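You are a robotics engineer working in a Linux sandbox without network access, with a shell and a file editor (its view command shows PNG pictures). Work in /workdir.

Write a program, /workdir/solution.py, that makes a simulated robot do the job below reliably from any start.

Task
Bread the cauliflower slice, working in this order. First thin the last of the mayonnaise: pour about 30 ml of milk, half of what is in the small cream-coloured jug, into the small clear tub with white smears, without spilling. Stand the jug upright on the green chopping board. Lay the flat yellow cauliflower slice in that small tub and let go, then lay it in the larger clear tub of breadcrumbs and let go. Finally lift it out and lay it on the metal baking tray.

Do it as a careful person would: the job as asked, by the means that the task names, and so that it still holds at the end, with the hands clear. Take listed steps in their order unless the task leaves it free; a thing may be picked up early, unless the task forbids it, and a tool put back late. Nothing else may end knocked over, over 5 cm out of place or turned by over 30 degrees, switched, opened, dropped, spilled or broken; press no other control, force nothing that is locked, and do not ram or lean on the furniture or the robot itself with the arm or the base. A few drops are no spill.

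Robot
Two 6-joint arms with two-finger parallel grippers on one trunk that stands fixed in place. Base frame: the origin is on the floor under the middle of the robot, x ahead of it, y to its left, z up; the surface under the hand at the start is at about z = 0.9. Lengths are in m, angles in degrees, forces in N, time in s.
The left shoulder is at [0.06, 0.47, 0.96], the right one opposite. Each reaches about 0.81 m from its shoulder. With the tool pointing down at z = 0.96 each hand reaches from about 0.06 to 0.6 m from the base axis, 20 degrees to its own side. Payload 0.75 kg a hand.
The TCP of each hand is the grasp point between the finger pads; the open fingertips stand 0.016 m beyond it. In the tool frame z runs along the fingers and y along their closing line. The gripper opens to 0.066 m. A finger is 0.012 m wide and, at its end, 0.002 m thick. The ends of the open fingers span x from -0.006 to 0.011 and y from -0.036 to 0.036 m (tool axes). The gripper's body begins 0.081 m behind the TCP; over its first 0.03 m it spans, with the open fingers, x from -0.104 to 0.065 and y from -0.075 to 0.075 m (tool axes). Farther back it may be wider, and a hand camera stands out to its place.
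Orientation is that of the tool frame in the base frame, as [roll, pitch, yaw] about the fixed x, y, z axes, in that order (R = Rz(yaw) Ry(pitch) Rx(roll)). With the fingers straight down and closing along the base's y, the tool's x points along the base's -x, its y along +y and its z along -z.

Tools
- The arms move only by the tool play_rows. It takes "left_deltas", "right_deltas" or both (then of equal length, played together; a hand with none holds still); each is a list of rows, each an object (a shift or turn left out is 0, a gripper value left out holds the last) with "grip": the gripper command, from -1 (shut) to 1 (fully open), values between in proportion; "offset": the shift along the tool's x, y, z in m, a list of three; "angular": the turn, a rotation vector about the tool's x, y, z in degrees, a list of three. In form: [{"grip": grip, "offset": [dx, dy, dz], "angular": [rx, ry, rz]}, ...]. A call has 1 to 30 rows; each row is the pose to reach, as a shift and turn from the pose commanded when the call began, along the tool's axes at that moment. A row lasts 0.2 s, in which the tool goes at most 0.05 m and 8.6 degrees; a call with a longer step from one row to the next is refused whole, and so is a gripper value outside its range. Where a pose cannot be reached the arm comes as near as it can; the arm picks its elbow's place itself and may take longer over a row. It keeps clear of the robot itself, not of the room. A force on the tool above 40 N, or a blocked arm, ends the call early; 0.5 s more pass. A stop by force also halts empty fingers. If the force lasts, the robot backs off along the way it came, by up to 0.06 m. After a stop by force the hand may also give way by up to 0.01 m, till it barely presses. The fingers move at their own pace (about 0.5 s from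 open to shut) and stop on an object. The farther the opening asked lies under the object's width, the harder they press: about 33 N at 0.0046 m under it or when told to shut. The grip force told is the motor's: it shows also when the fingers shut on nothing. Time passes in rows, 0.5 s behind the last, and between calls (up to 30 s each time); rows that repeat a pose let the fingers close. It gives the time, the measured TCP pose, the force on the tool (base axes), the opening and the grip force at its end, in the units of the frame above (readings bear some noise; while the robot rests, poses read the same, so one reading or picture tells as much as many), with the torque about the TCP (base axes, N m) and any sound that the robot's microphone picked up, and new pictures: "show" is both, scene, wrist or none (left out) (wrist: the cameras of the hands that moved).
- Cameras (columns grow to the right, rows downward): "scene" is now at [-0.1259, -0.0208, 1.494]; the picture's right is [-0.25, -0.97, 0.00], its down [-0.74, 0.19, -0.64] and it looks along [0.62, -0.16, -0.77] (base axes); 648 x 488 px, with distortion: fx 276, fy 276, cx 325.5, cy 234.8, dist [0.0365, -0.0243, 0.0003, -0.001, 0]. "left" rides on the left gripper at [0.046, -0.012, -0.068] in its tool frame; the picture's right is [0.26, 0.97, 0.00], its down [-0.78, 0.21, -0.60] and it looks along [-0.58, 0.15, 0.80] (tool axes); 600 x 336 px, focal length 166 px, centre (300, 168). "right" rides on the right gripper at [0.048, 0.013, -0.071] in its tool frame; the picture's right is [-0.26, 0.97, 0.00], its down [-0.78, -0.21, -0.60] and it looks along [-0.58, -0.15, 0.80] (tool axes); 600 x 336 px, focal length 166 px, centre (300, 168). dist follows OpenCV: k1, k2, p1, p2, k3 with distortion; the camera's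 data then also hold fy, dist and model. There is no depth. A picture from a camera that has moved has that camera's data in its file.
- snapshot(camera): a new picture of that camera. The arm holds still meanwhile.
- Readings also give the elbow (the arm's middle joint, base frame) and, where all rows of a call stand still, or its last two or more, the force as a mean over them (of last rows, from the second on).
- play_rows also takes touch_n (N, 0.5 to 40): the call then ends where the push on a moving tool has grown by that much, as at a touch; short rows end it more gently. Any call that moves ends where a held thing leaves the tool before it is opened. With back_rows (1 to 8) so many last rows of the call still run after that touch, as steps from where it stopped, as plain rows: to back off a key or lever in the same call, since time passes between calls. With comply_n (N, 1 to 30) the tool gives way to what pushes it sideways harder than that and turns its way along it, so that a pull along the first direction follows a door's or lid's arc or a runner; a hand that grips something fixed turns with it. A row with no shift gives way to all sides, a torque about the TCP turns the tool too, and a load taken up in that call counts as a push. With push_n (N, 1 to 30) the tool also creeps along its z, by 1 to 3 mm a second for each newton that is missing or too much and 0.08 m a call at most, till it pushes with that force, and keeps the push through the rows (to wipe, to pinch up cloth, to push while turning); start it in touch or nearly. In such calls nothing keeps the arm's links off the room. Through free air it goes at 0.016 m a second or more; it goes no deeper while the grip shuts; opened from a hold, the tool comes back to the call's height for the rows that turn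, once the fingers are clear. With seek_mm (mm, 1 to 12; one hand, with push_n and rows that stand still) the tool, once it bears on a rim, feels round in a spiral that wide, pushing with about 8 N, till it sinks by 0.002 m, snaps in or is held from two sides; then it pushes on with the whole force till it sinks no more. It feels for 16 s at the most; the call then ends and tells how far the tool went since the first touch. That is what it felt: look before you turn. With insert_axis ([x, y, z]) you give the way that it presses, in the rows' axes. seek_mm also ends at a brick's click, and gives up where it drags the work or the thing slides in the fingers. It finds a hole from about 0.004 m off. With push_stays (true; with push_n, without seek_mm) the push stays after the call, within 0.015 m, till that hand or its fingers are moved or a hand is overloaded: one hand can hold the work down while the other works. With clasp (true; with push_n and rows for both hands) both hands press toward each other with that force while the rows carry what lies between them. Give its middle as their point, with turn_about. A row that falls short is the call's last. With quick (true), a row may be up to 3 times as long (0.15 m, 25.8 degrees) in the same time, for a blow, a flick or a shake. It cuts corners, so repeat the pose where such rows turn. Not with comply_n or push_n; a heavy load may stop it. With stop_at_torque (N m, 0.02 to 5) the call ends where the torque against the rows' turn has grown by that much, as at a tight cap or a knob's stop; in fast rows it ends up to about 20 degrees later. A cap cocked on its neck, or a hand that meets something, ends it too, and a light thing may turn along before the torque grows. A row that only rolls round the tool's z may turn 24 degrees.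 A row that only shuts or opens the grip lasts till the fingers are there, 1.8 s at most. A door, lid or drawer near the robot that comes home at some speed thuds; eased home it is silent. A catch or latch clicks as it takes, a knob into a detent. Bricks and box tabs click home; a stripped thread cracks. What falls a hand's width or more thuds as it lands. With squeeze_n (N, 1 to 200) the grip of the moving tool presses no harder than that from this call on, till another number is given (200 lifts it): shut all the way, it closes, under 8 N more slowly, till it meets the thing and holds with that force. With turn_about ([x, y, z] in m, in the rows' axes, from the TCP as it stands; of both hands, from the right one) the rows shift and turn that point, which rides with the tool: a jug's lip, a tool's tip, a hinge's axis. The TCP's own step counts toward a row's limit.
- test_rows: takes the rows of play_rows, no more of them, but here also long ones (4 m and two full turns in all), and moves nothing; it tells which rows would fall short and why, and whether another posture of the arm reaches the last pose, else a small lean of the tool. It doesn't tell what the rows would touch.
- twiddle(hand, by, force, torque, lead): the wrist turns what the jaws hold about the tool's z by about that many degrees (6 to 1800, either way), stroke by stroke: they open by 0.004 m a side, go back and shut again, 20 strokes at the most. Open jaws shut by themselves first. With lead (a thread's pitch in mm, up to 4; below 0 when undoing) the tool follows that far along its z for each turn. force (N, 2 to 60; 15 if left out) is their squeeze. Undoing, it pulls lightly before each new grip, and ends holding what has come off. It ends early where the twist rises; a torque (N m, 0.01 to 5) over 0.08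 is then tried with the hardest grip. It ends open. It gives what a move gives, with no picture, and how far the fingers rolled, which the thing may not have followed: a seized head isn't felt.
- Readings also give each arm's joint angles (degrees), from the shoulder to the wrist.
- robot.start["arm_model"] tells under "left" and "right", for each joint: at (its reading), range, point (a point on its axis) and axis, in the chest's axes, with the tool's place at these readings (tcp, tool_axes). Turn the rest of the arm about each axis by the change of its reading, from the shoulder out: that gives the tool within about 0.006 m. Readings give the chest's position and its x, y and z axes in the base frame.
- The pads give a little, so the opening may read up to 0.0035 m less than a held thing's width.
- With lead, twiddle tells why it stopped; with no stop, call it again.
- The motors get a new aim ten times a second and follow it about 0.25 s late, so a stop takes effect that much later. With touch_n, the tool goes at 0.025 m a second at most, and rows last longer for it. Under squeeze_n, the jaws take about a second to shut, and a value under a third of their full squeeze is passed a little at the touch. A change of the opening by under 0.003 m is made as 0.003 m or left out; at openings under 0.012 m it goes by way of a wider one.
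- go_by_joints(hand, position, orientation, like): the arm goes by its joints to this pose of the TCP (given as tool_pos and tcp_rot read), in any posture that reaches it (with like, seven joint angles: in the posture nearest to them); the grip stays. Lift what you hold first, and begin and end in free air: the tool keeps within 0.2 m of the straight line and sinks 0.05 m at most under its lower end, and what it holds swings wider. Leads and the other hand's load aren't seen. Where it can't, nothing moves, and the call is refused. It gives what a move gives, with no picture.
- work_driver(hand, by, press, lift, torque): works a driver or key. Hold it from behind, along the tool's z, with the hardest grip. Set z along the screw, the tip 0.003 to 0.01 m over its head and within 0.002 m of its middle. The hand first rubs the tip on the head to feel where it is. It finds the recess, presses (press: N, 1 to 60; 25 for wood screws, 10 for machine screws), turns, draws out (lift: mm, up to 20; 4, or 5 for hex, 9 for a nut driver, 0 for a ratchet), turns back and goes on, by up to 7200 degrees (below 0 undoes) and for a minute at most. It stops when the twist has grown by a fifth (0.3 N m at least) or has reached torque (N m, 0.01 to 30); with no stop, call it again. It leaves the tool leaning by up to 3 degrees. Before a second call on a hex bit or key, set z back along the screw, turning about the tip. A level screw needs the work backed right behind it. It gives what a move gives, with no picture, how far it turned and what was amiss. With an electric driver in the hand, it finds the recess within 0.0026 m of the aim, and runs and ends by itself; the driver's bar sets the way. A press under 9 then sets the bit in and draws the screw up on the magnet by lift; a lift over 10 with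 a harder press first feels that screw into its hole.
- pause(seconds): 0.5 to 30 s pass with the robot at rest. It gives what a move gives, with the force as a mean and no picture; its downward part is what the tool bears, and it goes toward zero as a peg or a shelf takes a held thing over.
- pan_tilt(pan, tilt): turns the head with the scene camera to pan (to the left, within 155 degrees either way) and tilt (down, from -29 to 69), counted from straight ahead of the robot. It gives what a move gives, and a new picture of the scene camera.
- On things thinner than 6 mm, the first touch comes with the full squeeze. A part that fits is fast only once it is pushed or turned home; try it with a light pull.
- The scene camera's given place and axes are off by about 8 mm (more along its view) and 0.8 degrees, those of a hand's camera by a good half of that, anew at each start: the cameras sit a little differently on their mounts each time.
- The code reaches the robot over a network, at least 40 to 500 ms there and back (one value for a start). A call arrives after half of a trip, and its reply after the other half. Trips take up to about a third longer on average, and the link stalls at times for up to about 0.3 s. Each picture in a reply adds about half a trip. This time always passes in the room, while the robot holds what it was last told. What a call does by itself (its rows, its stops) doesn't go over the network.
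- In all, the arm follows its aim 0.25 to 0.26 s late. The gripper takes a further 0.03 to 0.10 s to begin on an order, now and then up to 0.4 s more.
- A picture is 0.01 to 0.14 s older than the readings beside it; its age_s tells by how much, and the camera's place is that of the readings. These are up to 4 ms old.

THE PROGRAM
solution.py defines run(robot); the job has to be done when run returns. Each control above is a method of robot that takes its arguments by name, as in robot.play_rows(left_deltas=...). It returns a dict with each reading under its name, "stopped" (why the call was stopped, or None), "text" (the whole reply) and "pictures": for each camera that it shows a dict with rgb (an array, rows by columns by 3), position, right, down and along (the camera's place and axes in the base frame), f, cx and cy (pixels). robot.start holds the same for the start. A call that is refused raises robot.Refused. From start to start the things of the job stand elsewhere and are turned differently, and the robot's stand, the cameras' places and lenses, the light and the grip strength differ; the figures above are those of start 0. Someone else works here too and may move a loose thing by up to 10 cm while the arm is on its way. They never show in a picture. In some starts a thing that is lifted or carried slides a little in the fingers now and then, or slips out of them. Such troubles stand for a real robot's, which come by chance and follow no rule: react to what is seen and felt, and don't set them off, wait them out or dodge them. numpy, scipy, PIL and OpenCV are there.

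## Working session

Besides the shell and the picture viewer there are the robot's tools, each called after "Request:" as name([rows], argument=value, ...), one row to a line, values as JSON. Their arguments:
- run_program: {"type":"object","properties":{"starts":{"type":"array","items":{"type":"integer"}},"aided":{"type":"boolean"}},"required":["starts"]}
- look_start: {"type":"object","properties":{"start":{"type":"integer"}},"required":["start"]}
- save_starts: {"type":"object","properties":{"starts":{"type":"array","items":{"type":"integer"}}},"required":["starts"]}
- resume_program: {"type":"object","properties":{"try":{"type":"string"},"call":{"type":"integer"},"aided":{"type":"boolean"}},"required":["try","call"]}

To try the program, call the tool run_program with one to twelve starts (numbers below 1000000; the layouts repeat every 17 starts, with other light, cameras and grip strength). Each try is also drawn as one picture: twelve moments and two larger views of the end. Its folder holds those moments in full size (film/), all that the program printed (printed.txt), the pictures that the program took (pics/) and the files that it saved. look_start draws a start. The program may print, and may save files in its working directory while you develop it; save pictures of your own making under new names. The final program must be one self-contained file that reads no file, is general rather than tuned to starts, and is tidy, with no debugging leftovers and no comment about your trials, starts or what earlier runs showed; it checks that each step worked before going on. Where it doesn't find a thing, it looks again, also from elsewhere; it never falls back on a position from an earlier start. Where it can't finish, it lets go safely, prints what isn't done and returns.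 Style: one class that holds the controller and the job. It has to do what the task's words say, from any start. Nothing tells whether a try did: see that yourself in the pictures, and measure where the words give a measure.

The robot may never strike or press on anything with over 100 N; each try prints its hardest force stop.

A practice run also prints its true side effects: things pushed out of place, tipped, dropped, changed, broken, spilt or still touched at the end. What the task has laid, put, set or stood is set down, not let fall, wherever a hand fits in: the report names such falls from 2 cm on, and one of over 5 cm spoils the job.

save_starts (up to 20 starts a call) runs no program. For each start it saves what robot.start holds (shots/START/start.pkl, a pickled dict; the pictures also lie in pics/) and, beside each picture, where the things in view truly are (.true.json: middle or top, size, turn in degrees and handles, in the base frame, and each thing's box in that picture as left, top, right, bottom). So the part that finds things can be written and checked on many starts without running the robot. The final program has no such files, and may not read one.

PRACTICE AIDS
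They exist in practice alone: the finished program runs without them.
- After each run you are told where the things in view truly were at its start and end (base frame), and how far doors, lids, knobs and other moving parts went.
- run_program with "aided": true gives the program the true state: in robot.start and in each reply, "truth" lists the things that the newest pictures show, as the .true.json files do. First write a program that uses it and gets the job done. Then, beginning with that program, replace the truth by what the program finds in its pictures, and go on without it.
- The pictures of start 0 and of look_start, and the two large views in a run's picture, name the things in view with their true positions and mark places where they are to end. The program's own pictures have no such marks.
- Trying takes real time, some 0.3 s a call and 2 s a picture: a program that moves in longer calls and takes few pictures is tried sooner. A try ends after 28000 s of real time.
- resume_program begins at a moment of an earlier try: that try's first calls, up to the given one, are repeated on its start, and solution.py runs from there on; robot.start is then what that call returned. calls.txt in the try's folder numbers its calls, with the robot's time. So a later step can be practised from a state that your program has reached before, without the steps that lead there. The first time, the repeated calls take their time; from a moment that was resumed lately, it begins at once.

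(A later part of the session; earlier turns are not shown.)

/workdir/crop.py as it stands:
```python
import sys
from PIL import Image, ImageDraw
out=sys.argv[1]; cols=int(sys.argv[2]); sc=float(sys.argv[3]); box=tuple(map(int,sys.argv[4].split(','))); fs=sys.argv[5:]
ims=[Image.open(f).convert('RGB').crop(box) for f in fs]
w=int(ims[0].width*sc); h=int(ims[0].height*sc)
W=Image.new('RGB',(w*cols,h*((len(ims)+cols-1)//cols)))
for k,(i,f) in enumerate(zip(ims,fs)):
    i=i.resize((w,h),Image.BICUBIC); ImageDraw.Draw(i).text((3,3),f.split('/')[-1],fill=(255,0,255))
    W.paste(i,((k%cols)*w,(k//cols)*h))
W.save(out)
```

```bash
cd /workdir && sed -n 1,700p solution.py
```

```text
"""Bread a cauliflower slice: thin the mayonnaise with milk, then dip, crumb and tray the slice.

The arm's readings are some degrees off, so arm and cameras are first calibrated against the speckle of
the counter. Things are found by fitting their known shapes to the pictures. A place is (x, y, yaw), a
pose is (position, rotation matrix); lengths are in m and angles in degrees unless noted.
"""
from contextlib import suppress
from types import SimpleNamespace as Record

import cv2
import numpy as np
from scipy.interpolate import CubicSpline
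from scipy.ndimage import (gaussian_filter1d, grey_closing, grey_opening, map_coordinates, maximum_filter,
                           maximum_filter1d, minimum_filter)
from scipy.optimize import least_squares
from scipy.spatial.transform import Rotation

COUNTER = 0.9
UP = np.array([0.0, 0.0, 1.0])

OPEN = 0.066
LEAST_OPENING = {"jug": 0.05, "slice": 0.042}   # below it, the thing is not between the fingers
GENTLE, FIRM = 7.5, 200                         # squeeze for the jug while upright, and while pouring
PAD = np.array([0.0025, 0, 0.003])              # where the jug's neck is held, in the tool's frame
PINCH = np.array([0.0025, 0, 0.01])             # where the slice is held

JOINTS = [0, 1, 3, 4, 5, 6]                     # which of the seven readings are the arm's joints
PARKED = np.array([-30, -20, 90, 0, 108, 0.0])
DOWNWARD = np.array([20, 70, 0, 90.0])          # the four middle joints with the tool pointing down
LOOKOUTS = np.array([[57, 22, 55, -4, 99, 46], [40, 6, 76, 0, 97, -30], [9, -4, 87, 2, 106, 9],
                     [48, 4, 75, 12, 92, -50], [25, 0, 85, 0, 100, 60], [70, 15, 65, 0, 100, 0.0]])

DOSE = 30                                       # ml
CLING = 2.5                                     # ml that stand behind the lip without running over
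POUR_HEADING = 172                              # the jug's mouth faces the head's camera
TILT_STEP = 1.0
TILTS = np.array([55, 60, 64, 68, 70, 72, 74, 76, 78, 80, 82, 84, 86, 90, 100])
KEPT = np.array([166, 141, 119, 96.5, 86, 75.5, 65.5, 56, 46.5, 38, 30, 22.5, 16, 9.5, 1])  # ml at each tilt


# ---------------------------------------------------------------- geometry

def unit(v):
    v = np.asarray(v, float)
    return v / np.maximum(np.linalg.norm(v, axis=-1, keepdims=True), 1e-12)


def turn(vector):
    """Rotation matrix of a rotation vector in radians."""
    return cv2.Rodrigues(np.asarray(vector, float))[0]


def turn_vector(matrix):
    return Rotation.from_matrix(matrix).as_rotvec()


def yawed(degrees):
    return turn(np.radians(degrees) * UP)


def wrap(degrees, period=360.0):
    return (degrees + period / 2) % period - period / 2


def heading(v):
    return float(np.degrees(np.arctan2(v[1], v[0])))


def tool_axes(azimuth, pitch):
    """Tool frame that points toward `azimuth`, `pitch` below the level, and closes level."""
    return yawed(azimuth) @ turn([0, np.radians(90 + pitch), 0])


def read_arm(start, hand):
    """An arm's joints and tool in the base frame."""
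    model, chest = start["arm_model"][hand], np.array(start["chest axes"]).T
    origin = np.array(start["chest position"])
    return Record(zero=np.array(model["at"])[JOINTS], limits=np.array(model["range"])[JOINTS],
                  axes=unit(np.array(model["axis"])[JOINTS] @ chest.T),
                  points=np.array(model["point"])[JOINTS] @ chest.T + origin,
                  tcp=chest @ model["tcp"] + origin,
                  frame=Rotation.from_matrix(chest @ np.array(model["tool_axes"]).T).as_matrix())


def forward(arm, q):
    """TCP, tool axes, and each joint's axis and point, at the joint angles q."""
    R, t = np.eye(3), np.zeros(3)
    axes, points = np.empty((6, 3)), np.empty((6, 3))
    for i in range(6):
        axes[i], points[i] = R @ arm.axes[i], R @ arm.points[i] + t
        R = R @ turn(arm.axes[i] * np.radians(q[i] - arm.zero[i]))
        t = points[i] - R @ arm.points[i]
    return R @ arm.tcp + t, R @ arm.frame, axes, points


def inverse(arm, p, R, q):
    """Joint angles near q that give the pose, and how far off it they stay."""
    q = np.array(q, float)
    for _ in range(40):
        tcp, frame, axes, points = forward(arm, q)
        error = np.r_[p - tcp, 0.2 * turn_vector(R @ frame.T)]
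        if np.linalg.norm(error) < 3e-5:
            break
        J = np.r_[np.cross(axes, tcp - points).T, 0.2 * axes.T]
        step = np.degrees(np.linalg.solve(J.T @ J + 1e-5 * np.eye(6), J.T @ error))
        q = np.clip(q + step * min(1, 20 / np.abs(step).max()), *arm.limits.T)
    return q, np.linalg.norm(error)


# ---------------------------------------------------------------- cameras

def camera(picture):
    """A picture with its camera's pose and lens, and a mask of the pixels that may be used."""
    axes = np.array([picture["right"], picture["down"], picture["along"]], float).T
    return Record(rgb=np.asarray(picture["rgb"]), p=np.array(picture["position"], float),
                  R=Rotation.from_matrix(axes).as_matrix(),
                  f=np.array([picture["f"], picture.get("fy", picture["f"])], float),
                  c=np.array([picture["cx"], picture["cy"]], float) - 0.5,
                  dist=np.array(picture.get("dist", np.zeros(5)), float),
                  free=np.ones(np.shape(picture["rgb"])[:2], np.float32))


def placed(cam, p, R):
    return Record(**{**vars(cam), "p": p, "R": R})


def nudged(cam, change):
    """The camera shifted and turned a little along its own axes."""
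    return placed(cam, cam.p + cam.R @ change[:3], cam.R @ turn(change[3:6]))


def project(cam, points):
    local = (np.asarray(points, float) - cam.p) @ cam.R
    depth = np.maximum(local[..., 2], 1e-3)
    x, y = local[..., 0] / depth, local[..., 1] / depth
    if cam.dist.any():
        k1, k2, p1, p2, k3 = cam.dist
        r = np.minimum(x * x + y * y, 2.5)
        gain = 1 + r * (k1 + r * (k2 + r * k3))
        x, y = (x * gain + 2 * p1 * x * y + p2 * (r + 2 * x * x),
                y * gain + 2 * p2 * x * y + p1 * (r + 2 * y * y))
    return np.stack([x, y], -1) * cam.f + cam.c


def on_level(cam, pixels, z):
    """Where the pixels' rays meet the level plane at height z."""
    flat = (np.asarray(pixels, float) - cam.c) / cam.f
    if cam.dist.any():
        flat = cv2.undistortPoints(flat.reshape(-1, 1, 2), np.eye(3), cam.dist).reshape(flat.shape)
    rays = np.concatenate([flat, np.ones(flat.shape[:-1] + (1,))], -1) @ cam.R.T
    return cam.p + rays * ((z - cam.p[2]) / rays[..., 2:])


def in_view(cam, pixels, margin=2):
    size = np.array(cam.rgb.shape[1::-1])
    return np.all((pixels > margin) & (pixels < size - 1 - margin), axis=-1)


def sample(image, pixels):
    return map_coordinates(image, [pixels[..., 1], pixels[..., 0]], order=1, mode="nearest")


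def plan_view(cam, low, high, z, step):
    """The picture redrawn on a level grid (rows along x), what of it is seen, and the grid."""
    x, y = np.meshgrid(np.arange(low[0], high[0], step), np.arange(low[1], high[1], step),
                       indexing="ij")
    grid = np.stack([x, y, np.full_like(x, z)], -1)
    pixels = project(cam, grid).astype(np.float32)
    rgb = cv2.remap(cam.rgb, pixels[..., 0], pixels[..., 1], cv2.INTER_LINEAR)
    return rgb.astype(np.float32), in_view(cam, pixels, 1) & (sample(cam.free, pixels) > 0.5), grid


def blur(image, sigma):
    return cv2.GaussianBlur(np.asarray(image, np.float32), (0, 0), sigma)


def grain(cam, low, high, step):
    """The counter's speckle in plan view, evened out in contrast."""
    rgb, seen, grid = plan_view(cam, low, high, COUNTER, step)
    light = np.log(rgb.mean(2) + 10)
    speckle = blur(light, 0.0016 / step) - blur(light, 0.005 / step)
    speckle /= np.sqrt(blur(speckle ** 2, 0.008 / step) + 0.012 ** 2)
    smooth = blur(rgb, 0.003 / step)
    seen &= (smooth.mean(2) > 45) & (np.ptp(smooth, axis=2) < 0.28 * smooth.max(2))
    seen &= np.linalg.norm(grid - cam.p, axis=-1) < 3 * (cam.p[2] - COUNTER)
    return (speckle * seen).astype(np.float32), seen, grid


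def match_counter(cam, scene, reach):
    """Pixels of the hand's and of the scene camera that show the same spots of the counter."""
    step, half = 0.0015, 14
    radius = int(reach / step)
    size = 1.6 * (cam.p[2] - COUNTER) + reach + 0.03
    ours, seen, grid = grain(cam, cam.p - size, cam.p + size, step)
    theirs = grain(scene, cam.p - size, cam.p + size, step)[0]
    whole = cv2.blur(seen.astype(np.float32), (2 * half + 1,) * 2) > 0.85
    edge, pairs = half + radius, []
    for i in range(edge, len(ours) - edge, 14):
        for j in range(edge, ours.shape[1] - edge, 14):
            if not whole[i, j]:
                continue
            fit = cv2.matchTemplate(theirs[i - edge:i + edge + 1, j - edge:j + edge + 1],
                                    ours[i - half:i + half + 1, j - half:j + half + 1], cv2.TM_CCORR)
            a, b = np.unravel_index(fit.argmax(), fit.shape)
            if fit[a, b] > 0.33 * (2 * half + 1) ** 2 and 0 < min(a, b) and max(a, b) < 2 * radius:
                shift = np.array([a + summit(fit[a - 1:a + 2, b]), b + summit(fit[a, b - 1:b + 2]), radius])
                pairs.append([grid[i, j], grid[i, j] + (shift - radius) * step])
    if len(pairs) < 12:
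        return None
    pairs = np.array(pairs)
    agree = cv2.findHomography(pairs[:, 0, :2] * 1000, pairs[:, 1, :2] * 1000, cv2.RANSAC, 1.2)[1]
    if agree is None or agree.sum() < 12:
        return None
    pairs = pairs[agree.ravel() > 0]
    pairs = pairs[::len(pairs) // 80 + 1]
    return project(cam, pairs[:, 0]), project(scene, pairs[:, 1])


def summit(three):
    """Offset of a parabola's top from the middle of three values."""
    return 0.5 * (three[0] - three[2]) / min(three[0] - 2 * three[1] + three[2], -1e-9)


def outward(cam, points, normals):
    """Pixels of outline points, and the directions in the picture across the outline."""
    local = (points - cam.p) @ cam.R
    across = normals @ cam.R
    across = across - local * ((across * local).sum(-1) / (local * local).sum(-1))[..., None]
    return project(cam, points), unit(across[..., :2])


def find_edges(image, pixels, across, reach):
    """The steepest fall of the image near each pixel along `across`: its place and height."""
    offsets = np.arange(-reach - 0.75, reach + 0.76, 0.25)
    values = sample(image, pixels[:, None] + offsets[:, None] * across[:, None])
    fall = values[:, :-6] - values[:, 6:]
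    best = (fall * (1 - 0.3 * (offsets[3:-3] / reach) ** 2)).argmax(1)
    return pixels + offsets[best + 3, None] * across, fall[np.arange(len(best)), best]


# ---------------------------------------------------------------- shapes

# Corners of one finger and of the gripper's body, in the tool's frame.
FINGER = np.array([[-0.0023, 0, 0.016], [0.0073, 0, 0.016], [0.0073, 0.003, 0.016], [0.0145, 0.0165, -0.018],
                   [0.018, 0.034, -0.036], [0.02, 0.04, -0.05], [-0.027, 0.04, -0.066],
                   [-0.027, 0.006, -0.05]])
HAND = np.array([[-0.104, 0.075, -0.081], [0.065, 0.075, -0.081], [0.02, 0.073, -0.05],
                 [0.015, 0.047, -0.018]])


def finger_outline(opening):
    """Points of both fingertips' outline as the hand's camera sees it, with inward normals."""
    points, normals = [], []
    for side in (1, -1):
        y = side * opening / 2
        edges = [([-0.0034, y + side * 0.0003, 0.013], [-0.0184, y + side * 0.0044, -0.029], 12),
                 ([-0.0007, y, 0.016], [0.0057, y, 0.016], 5),
                 ([0.0077, y + side * 0.0037, 0.014], [0.0124, y + side * 0.0126, -0.008], 10)]
        for start, end, count in edges:
            inward = np.cross(np.subtract(end, start), np.subtract(start, [0.05, 0.013, -0.071]))
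            inward *= np.sign(inward @ (np.array([0.001, y + side * 0.002, 0.006]) - start))
            points.append(np.linspace(start, end, count))
            normals.append(np.tile(unit(inward), (count, 1)))
    return np.vstack(points), np.vstack(normals)


# The jug's frame has its origin under the middle of the foot and x toward the handle.
JUG_HEIGHTS = np.array([0, 0.008, 0.02, 0.028, 0.035, 0.042, 0.05, 0.062, 0.072, 0.082, 0.091, 0.1])
JUG_RADII = np.array([272, 304, 341, 364, 376, 373, 356, 328, 305, 294, 300, 308]) * 1e-4
JUG_WALL = np.c_[JUG_RADII, 0 * JUG_RADII, JUG_HEIGHTS]
JUG_NECK = np.array([0, 0, 0.083])
SPOUT = 0.0077
HANDLE = np.array([[0.0353, 0.0826], [0.0466, 0.0868], [0.0624, 0.0824], [0.0712, 0.0704],
                   [0.0705, 0.0567], [0.059, 0.0393], [0.0438, 0.0295]])
HANDLE_BAR = np.array([0.0038, 0.0073])


def jug_radius(z, angle=0.0):
    """Outer radius of the jug at height z; the handle is at angle 0, the spout opposite."""
    spout = np.exp(-(wrap(np.degrees(angle) + 180) / 20) ** 2) * np.clip((z - 0.076) / 0.024, 0, 1)
    return np.interp(z, JUG_HEIGHTS, JUG_RADII) + SPOUT * spout


def jug_outline(eye):
    """Points of the jug's outline as seen from `eye`, and their normals, all in the jug's frame."""
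    def surface(z, a):
        return np.stack([jug_radius(z, a) * np.cos(a), jug_radius(z, a) * np.sin(a), z + 0 * a], -1)

    z = np.linspace(0.004, 0.096, 20)
    slope = (jug_radius(z + 0.004) - jug_radius(z - 0.004)) / 0.008
    half = np.arccos(np.clip((jug_radius(z) + slope * (eye[2] - z)) / np.hypot(*eye[:2]), -1, 1))
    points, normals = [], []
    for a in np.arctan2(eye[1], eye[0]) + np.array([half, -half]):
        points.append(surface(z, a))
        normals.append(np.c_[np.cos(a), np.sin(a), -slope])
    a = np.linspace(0, 2 * np.pi, 32, endpoint=False)
    for level, side in ((0.0, -1), (0.1, 1)):
        ring = surface(level, a)
        normal = np.cross(surface(level, a + 0.05) - surface(level, a - 0.05), ring - eye)
        points.append(ring)
        normals.append(normal * np.sign((normal * (unit(ring * [1, 1, 0]) + side * UP)).sum(1))[:, None])
    curve = CubicSpline(np.linspace(0, 1, len(HANDLE)), np.insert(HANDLE, 1, 0, axis=1))
    share = np.linspace(0.03, 0.97, 22)
    middle, along = curve(share), unit(curve(share, 1))
    normal = unit(np.cross(along, middle - eye))
    bar = HANDLE_BAR[[0, 1, 0]]
    for side in (1, -1):
        points.append(middle + side * bar * unit(bar * normal))
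        normals.append(side * normal)
    return np.vstack(points), unit(np.vstack(normals))


def against_body(eye, points):
    """Which points of the jug have its body before or behind them."""
    line = points[:, None] + np.linspace(-0.1, 0.1, 51)[:, None] * unit(eye - points)[:, None]
    z, radius = line[..., 2], np.linalg.norm(line[..., :2], axis=-1)
    return ((np.abs(z - 0.05) < 0.0495) & (radius < jug_radius(z) - 0.001)).any(1)


def edge_profiles(cam, pixels, across, offsets):
    """How much each pixel, shifted by the offsets along `across`, looks like a plain thing's edge."""
    image = cam.rgb.astype(np.float32)
    rows = pixels[:, None] + offsets[:, None] * across[:, None]
    values = sum(cv2.remap(image, (rows + t * across[:, None, ::-1] * [1, -1]).astype(np.float32), None,
< truncated lines 325-395 >
...ape.power)
    return (level - 1) / np.linalg.norm((u / level[..., None]) ** (shape.power - 1) / shape.size, axis=-1)


def outside(shape, place, points):
    """The same for points in the base frame and the shape at place = (x, y, yaw)."""
    return beyond(shape, (np.asarray(points)[..., :2] - place[:2]) @ yawed(place[2])[:2, :2])


def tones(cam, area, z, step):
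    """Plan view as lightness, yellowness and redness against the counter's grey."""
    rgb, seen, grid = plan_view(cam, *area, z, step)
    red, green, blue = np.moveaxis(blur(rgb, 0.0015 / step) / cam.grey, 2, 0)
    light = (red + green + blue) / 3 + 0.1
    return Record(light=light, yellow=((red + green) / 2 - blue) / light, red=(red - green) / light,
                  seen=seen, grid=grid, step=step)


def search(plan, pitch, *layers):
    """The place (x, y, yaw) that scores best, and the score.

    A layer is (evidence, shape, bands). Each band (from, to, weight) along the shape's outline
    adds its mean evidence times its weight.
    """
    half = int(max(np.hypot(*shape.size) + 0.03 for _, shape, _ in layers) / plan.step)
    offsets = (np.stack(np.mgrid[:2 * half + 1, :2 * half + 1], -1) - half) * plan.step

    def best(yaw):
        scores = 0
        for evidence, shape, bands in layers:
            distance, template = outside(shape, (0, 0, yaw), offsets), 0
            for low, high, weight in bands:
                band = np.clip(np.minimum(distance - low, high - distance) / plan.step + 0.5, 0, 1)
                template = template + band * weight / band.sum()
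            scores = scores + cv2.matchTemplate(np.pad(evidence, half).astype(np.float32),
                                                template.astype(np.float32), cv2.TM_CCORR)
        i, j = np.add(np.unravel_index(scores[1:-1, 1:-1].argmax(), np.subtract(scores.shape, 2)), 1)
        shift = np.array([summit(scores[i - 1:i + 2, j]), summit(scores[i, j - 1:j + 2])])
        return np.r_[plan.grid[i, j, :2] + np.clip(shift, -1, 1) * plan.step, yaw], scores[i, j]

    yaw = max(np.arange(0, 180, pitch), key=lambda yaw: best(yaw)[1])
    for span in (0.6 * pitch, 0.25 * pitch):
        yaw += span * np.clip(summit([best(yaw + k * span)[1] for k in (-1, 0, 1)]), -1, 1)
    return best(yaw)


def ramp(values, low, high):
    return np.clip((values - low) / (high - low), 0, 1)


def around(place, radius):
    return np.array([place[:2] - radius, place[:2] + radius])


def see_board(cams, area):
    """The board: a green rectangle."""
    plan = tones(cams[0], area, BOARD.z, 0.004)
    green = ramp(plan.yellow, 0.1, 0.2) * ramp(plan.red, 0.09, 0.05)
    green = np.where(plan.seen & (plan.light > 0.55), green, 0.4)
    return search(plan, 10, (green, BOARD, [(-0.06, 0, 1), (0, 0.02, -0.8)]))


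def see_tray(cams, area):
    """The tray: grey like the counter, but with brown stains."""
    plan = tones(cams[0], area, TRAY.z, 0.004)
    plain = (plan.light > 0.5) & (plan.light < 1.15) & plan.seen
    brown = np.where(plain, blur(plan.yellow + plan.red, 0.8), 1)
    stains = ramp(brown - minimum_filter(blur(brown, 1.2), 15), 0.07, 0.11) * (brown < 0.45)
    return search(plan, 10, (grey_closing(stains, 11), TRAY, [(-0.12, 0, 1), (0, 0.03, -0.5)]))


def see_slice(cams, area, z=SLICE.z):
    """The slice: yellow with a golden tinge."""
    plan = tones(cams[0], area, z, 0.001 if np.ptp(area, axis=0).max() < 0.25 else 0.003)
    near = int(0.015 / plan.step)
    golden = ramp(maximum_filter(blur(plan.red, near / 5), 2 * near), 0.03, 0.07)
    golden *= ramp(maximum_filter(plan.light, near), 0.8, 1.1) * ramp(plan.red - 0.6 * plan.yellow, 0.08, 0)
    fits = []
    for least in (0.13, 0.23):
        yellow = np.where(plan.seen, ramp(plan.yellow, least, least + 0.14) * golden, 0.4)
        fits.append(search(plan, 12, (yellow, SLICE, [(-0.02, 0, 1), (0, 0.012, -1)])))
    return max(fits, key=lambda fit: fit[1])


def rim_layer(cams, area, shape):
    """A clear tub shows by its rim: a pale, bluish ridge."""
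    ridges, views = 0, 0
    for cam in cams:
        plan = tones(cam, area, shape.z, 0.002)
        glint = np.log(plan.light) - 2 * plan.yellow
        clear = minimum_filter(plan.seen & (plan.light > 0.5) & (plan.yellow < 0.2), 7)
        ridges = ridges + np.clip((glint - blur(glint, 4)) / 0.06, -1, 1) * clear
        views = views + clear
    bands = [(-0.008, -0.002, 0.6), (0.001, 0.007, -0.3), (-0.017, -0.011, -0.3)]
    return plan, (ridges / np.maximum(views, 1), shape, bands)


def see_small_tub(cams, area):
    """The small tub: a rim, and under it the pool of milk once there is one."""
    plan = tones(cams[0], area, POOL.z, 0.002)
    plain = plan.seen & (plan.light > 0.6) & (plan.yellow < 0.15)
    white = np.where(plain, ramp(grey_opening(plan.light, 5), 1.5, 1.8), 0.3)
    return search(plan, 12, rim_layer(cams, area, SMALL_TUB)[1],
                  (white, POOL, [(-0.03, -0.001, 0.5), (0.002, 0.012, -0.5)]))


def see_crumb_tub(cams, area):
    """The large tub: a bright, grainy, yellowish heap with a rim over it."""
    plan = tones(cams[0], area, CRUMBS.z, 0.003)
    bright = grey_closing(plan.light, 5)
    grainy = ramp(bright, 1.2, 1.45) * ramp(maximum_filter(bright - plan.light, 7), 0.04, 0.12) * plan.seen
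    grainy *= ramp(grey_closing(plan.yellow, 5), -0.02, 0.05)
    fits = []
    for _ in range(3):
        heap, score = search(plan, 30, (grainy, CRUMBS, [(-0.05, 0, 1), (0.005, 0.025, -1)]))
        grainy = grainy * (outside(CRUMBS, heap, plan.grid) > 0)
        close, layer = rim_layer(cams, around(heap, 0.15), CRUMB_TUB)
        place, rim = search(close, 12, layer)
        fits.append((place, rim + max(score, 0) / 2 * (np.linalg.norm(place[:2] - heap[:2]) < 0.03)))
        if fits[-1][1] > 0.75:
            break
    return max(fits, key=lambda fit: fit[1])


def see_jug(cams, area):
    """Try the jug's outline on the brightest plain patches."""
    plan = tones(cams[0], area, BELLY.z, 0.003)
    cream = ramp(grey_opening(plan.light, 7), 1.25, 1.55) * (plan.yellow < 0.25) * plan.seen
    fits = []
    for _ in range(3):
        patch = search(plan, 30, (cream, BELLY, [(-0.03, 0, 1), (0.004, 0.02, -0.6)]))[0]
        cream = cream * (outside(BELLY, patch, plan.grid) > 0.02)
        fits += [fit_jug(cams, standing, np.r_[patch[:2], yaw], np.array([0.015, 0.015, 35]))
                 for yaw in (0, 90, 180, -90)]
        if max(fit[1] for fit in fits) > 0.65:
            break
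    return max(fits, key=lambda fit: fit[1])


def tub_floor(cam, tub):
    """Lightness of the spots on the small tub's floor."""
    plan = tones(cam, around(tub, 0.05), COUNTER + 0.004, 0.002)
    return plan.light[np.linalg.norm(plan.grid[..., :2] - tub[:2], axis=-1) < 0.045]


# Each thing's finder, and the least score at which it is believed.
FINDERS = {"jug": (see_jug, 0.68), "small tub": (see_small_tub, 0.5), "crumb tub": (see_crumb_tub, 0.6),
           "board": (see_board, 0.55), "tray": (see_tray, 0.55), "slice": (see_slice, 0.55)}


class Cook:
    """The controller and the job. The right arm does the work; the left one keeps out of the way."""

    def __init__(self, robot):
        self.robot = robot
        self.now = robot.start
        self.arm = read_arm(robot.start, "right")
        self.shoulder = self.arm.points[1]
        self.aim = self.joints()            # the joint angles last asked for
        self.way = np.zeros(6)              # the direction in which each joint moved last
        self.drag = np.zeros((2, 6))        # lag that was learnt, for either direction
        self.error = np.zeros(18)           # joint offsets, arm's foot, fingers, hand camera
        self.scene_error = np.zeros(6)      # shift and turn of the head's camera
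        self.map = None                     # the head's picture of the counter, with the arms aside
        self.mount = None                   # the hand's camera in the tool's frame, as it is told
        self.hand_grey = None               # the counter's colour in that camera
        self.views, self.fingers = [], []   # what the calibration rests on
        self.places = {}                    # where each thing was seen last
        self.holds = self.held = None       # the name of the held thing, its pose in the tool's frame
        self.first_drop = None              # the jug's tilt at which the milk began to run

    # ------------------------------------------------------------ the arm

    def read_pose(self):
        return (np.array(self.now["right_tool_pos"]),
                Rotation.from_euler("xyz", self.now["right_tcp_rot"], degrees=True).as_matrix())

    def joints(self):
        """The joint angles as read, made finer by the reading of the tool's pose."""
        return inverse(self.arm, *self.read_pose(), np.array(self.now["right_joint angles"])[JOINTS])[0]

    def pose(self, q=None, error=None):
        """Where the tool truly is."""
        error = self.error if error is None else error
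        p, R = forward(self.arm, (self.joints() if q is None else q) + error[:6])[:2]
        return p + error[6:9] + R @ error[9:12], R

    def solve(self, p, R, q):
        """Joint readings near q at which the tool truly has this pose, or None."""
        q, miss = inverse(self.arm, p - self.error[6:9] - R @ self.error[9:12], R, q + self.error[:6])
        q = q - self.error[:6]
        inside = np.all(np.abs(q - self.arm.limits.mean(1)) < np.ptp(self.arm.limits, axis=1) / 2 - 4)
        return q if miss < 3e-4 and inside and q[2] > 14 else None

    def trace(self, poses, q=None, step=0.02, angle=4.0):
        """Joint path from q straight through the poses, or None where the arm can't follow."""
        path, q = [], self.joints() if q is None else q
        p, R = self.pose(q)
        for goal, frame in poses:
            swing = turn_vector(frame @ R.T)
            count = int(max(np.linalg.norm(goal - p) / step, np.degrees(np.linalg.norm(swing)) / angle)) + 1
            for share in np.arange(1, count + 1) / count:
                after = self.solve(p + share * (goal - p), turn(share * swing) @ R, q)
                if after is None or np.abs(after - q).max() > 22:
                    return None
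                q = after
                path.append(q)
            p, R = goal, frame

    def lag(self, q, way):
        """How far friction and weight keep each joint from its aim when it has moved this way."""
        points = forward(self.arm, q)[3]
        reach = np.linalg.norm((points[5] - points[1])[:2])
        return np.where(way < 0, self.drag[0] + [0.1, 0.1 + 5 * reach, 1.0, 0, 0, 0],
                        self.drag[1] + [-0.1, 1.8 * reach - 0.7, 0.05, 0, 0, 0])

    def play(self, aims):
        """Send aims of the joints as rows; tells whether they ran to their end.

        After a stop the arm is aimed anew at where it is, so that the next rows count from a known pose.
        """
        steps, last = [], self.aim
        for aim in aims:
            (p0, R0), (p1, R1) = forward(self.arm, last)[:2], forward(self.arm, aim)[:2]
            parts = int(max(np.linalg.norm(p1 - p0) / 0.04,
                            np.degrees(np.linalg.norm(turn_vector(R1 @ R0.T))) / 7.5)) + 1
            steps += [last + (aim - last) * k / parts for k in range(1, parts + 1)]
            last = aim
        for first in range(0, len(steps), 30):
            p0, R0 = forward(self.arm, self.aim)[:2]
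            rows = []
            for aim in steps[first:first + 30]:
                p, R = forward(self.arm, aim)[:2]
                rows.append({"offset": (R0.T @ (p - p0)).tolist(),
                             "angular": np.degrees(turn_vector(R0.T @ R)).tolist()})
                self.aim = aim
            self.now = self.robot.play_rows(right_deltas=rows)
            if self.now["stopped"]:
                self.aim, self.way = self.joints(), np.zeros(6)
                try:
                    self.check_hold()
                finally:
                    self.swing(self.joints())
                return False
            self.check_hold()
        return True

    def follow(self, path, free):
        """Run along a joint path, each joint aimed ahead by its lag, which it learns in free air."""
        last, aims, run = self.joints(), [], np.zeros(6)
        behind = last - self.aim
        for q in path:
            moving = np.abs(q - last) > 0.15
            way = np.where(moving, np.sign(q - last), self.way)
            run = np.where(way == self.way, run, 0) + moving * np.abs(q - last)
            self.way, last = way, np.where(moving, q, last)
            behind = np.where(moving, self.lag(q, way), behind)
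            behind[3:] = 0
            aims.append(q - behind)
        done = self.play(aims)
        if done and free:
            miss = np.clip(self.joints() - path[-1], -0.8, 0.8)
            for j in (1, 2):
                self.drag[int(self.way[j] > 0), j] += 0.5 * miss[j] * (run[j] > 1.5)
        return done

    def move(self, *poses, step=0.02, angle=4.0, within=None, free=True):
        """Go straight through the poses, and settle `within` that distance of the last one.

        In free air, the joints' friction alone can set off a stop: then the arm goes on more slowly.
        """
        for _ in range(3):
            path = self.trace(poses, None, step, angle)
            if path is None:
                raise RuntimeError("a place that the arm needs is out of its reach")
            if self.follow(path, free) or not free:
                if within:
                    self.settle(*poses[-1], within)
                return
            at = self.pose()[0]
            detours = [np.linalg.norm(at - a[0]) + np.linalg.norm(at - b[0]) - np.linalg.norm(a[0] - b[0])
                       for a, b in zip([self.pose(path[0]), *poses], poses)]
            poses, step, angle = poses[np.argmin(detours):], step / 2, angle / 2
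        raise RuntimeError("the arm is held up")

    def settle(self, p, R, within, rounds=10):
        """Work shoulder and elbow onto the pose, and give the wrist the time to get there by itself."""
        for _ in range(rounds):
            q = self.joints()
            goal = self.solve(p, R, q)
            if goal is None:
                break
            miss = (goal - q) * [0, 1, 1, 0, 0, 0]
            if np.linalg.norm(self.pose(q + miss)[0] - self.pose(q)[0]) < within:
                if np.abs(goal - q)[3:5].max() < 0.8:
                    break
                miss *= 0
            way = np.sign(miss) * (np.abs(miss) > 0.5 * np.abs(miss).max())
            aim = np.where(way == self.way, self.aim + miss, goal - self.lag(goal, way) - 0.4 * way)
            aim = np.where(way == 0, self.aim, aim)
            self.way = np.where(way == 0, self.way, way)
            self.play([aim])

    def swing(self, q):
        """Go through free air by the joints to the posture q."""
```

```bash
cd /workdir && d=runs/056_start125/pics && python crop.py v/a.png 4 0.75 0,0,600,336 $d/130_right.png $d/134_right.png $d/146_right.png $d/151_right.png $d/160_right.png $d/169_right.png $d/173_right.png $d/175_right.png $d/188_right.png $d/190_right.png $d/203_right.png $d/205_right.png $d/213_right.png $d/221_right.png $d/225_right.png $d/227_right.png $d/235_right.png $d/243_right.png
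d=runs/056_start130/pics && python crop.py v/b.png 4 0.75 0,0,600,336 $d/132_right.png $d/135_right.png $d/144_right.png $d/153_right.png $d/157_right.png $d/159_right.png $d/168_right.png $d/176_right.png $d/180_right.png $d/182_right.png $d/197_right.png $d/199_right.png $d/208_right.png $d/217_right.png
```

```text
(no output)
```

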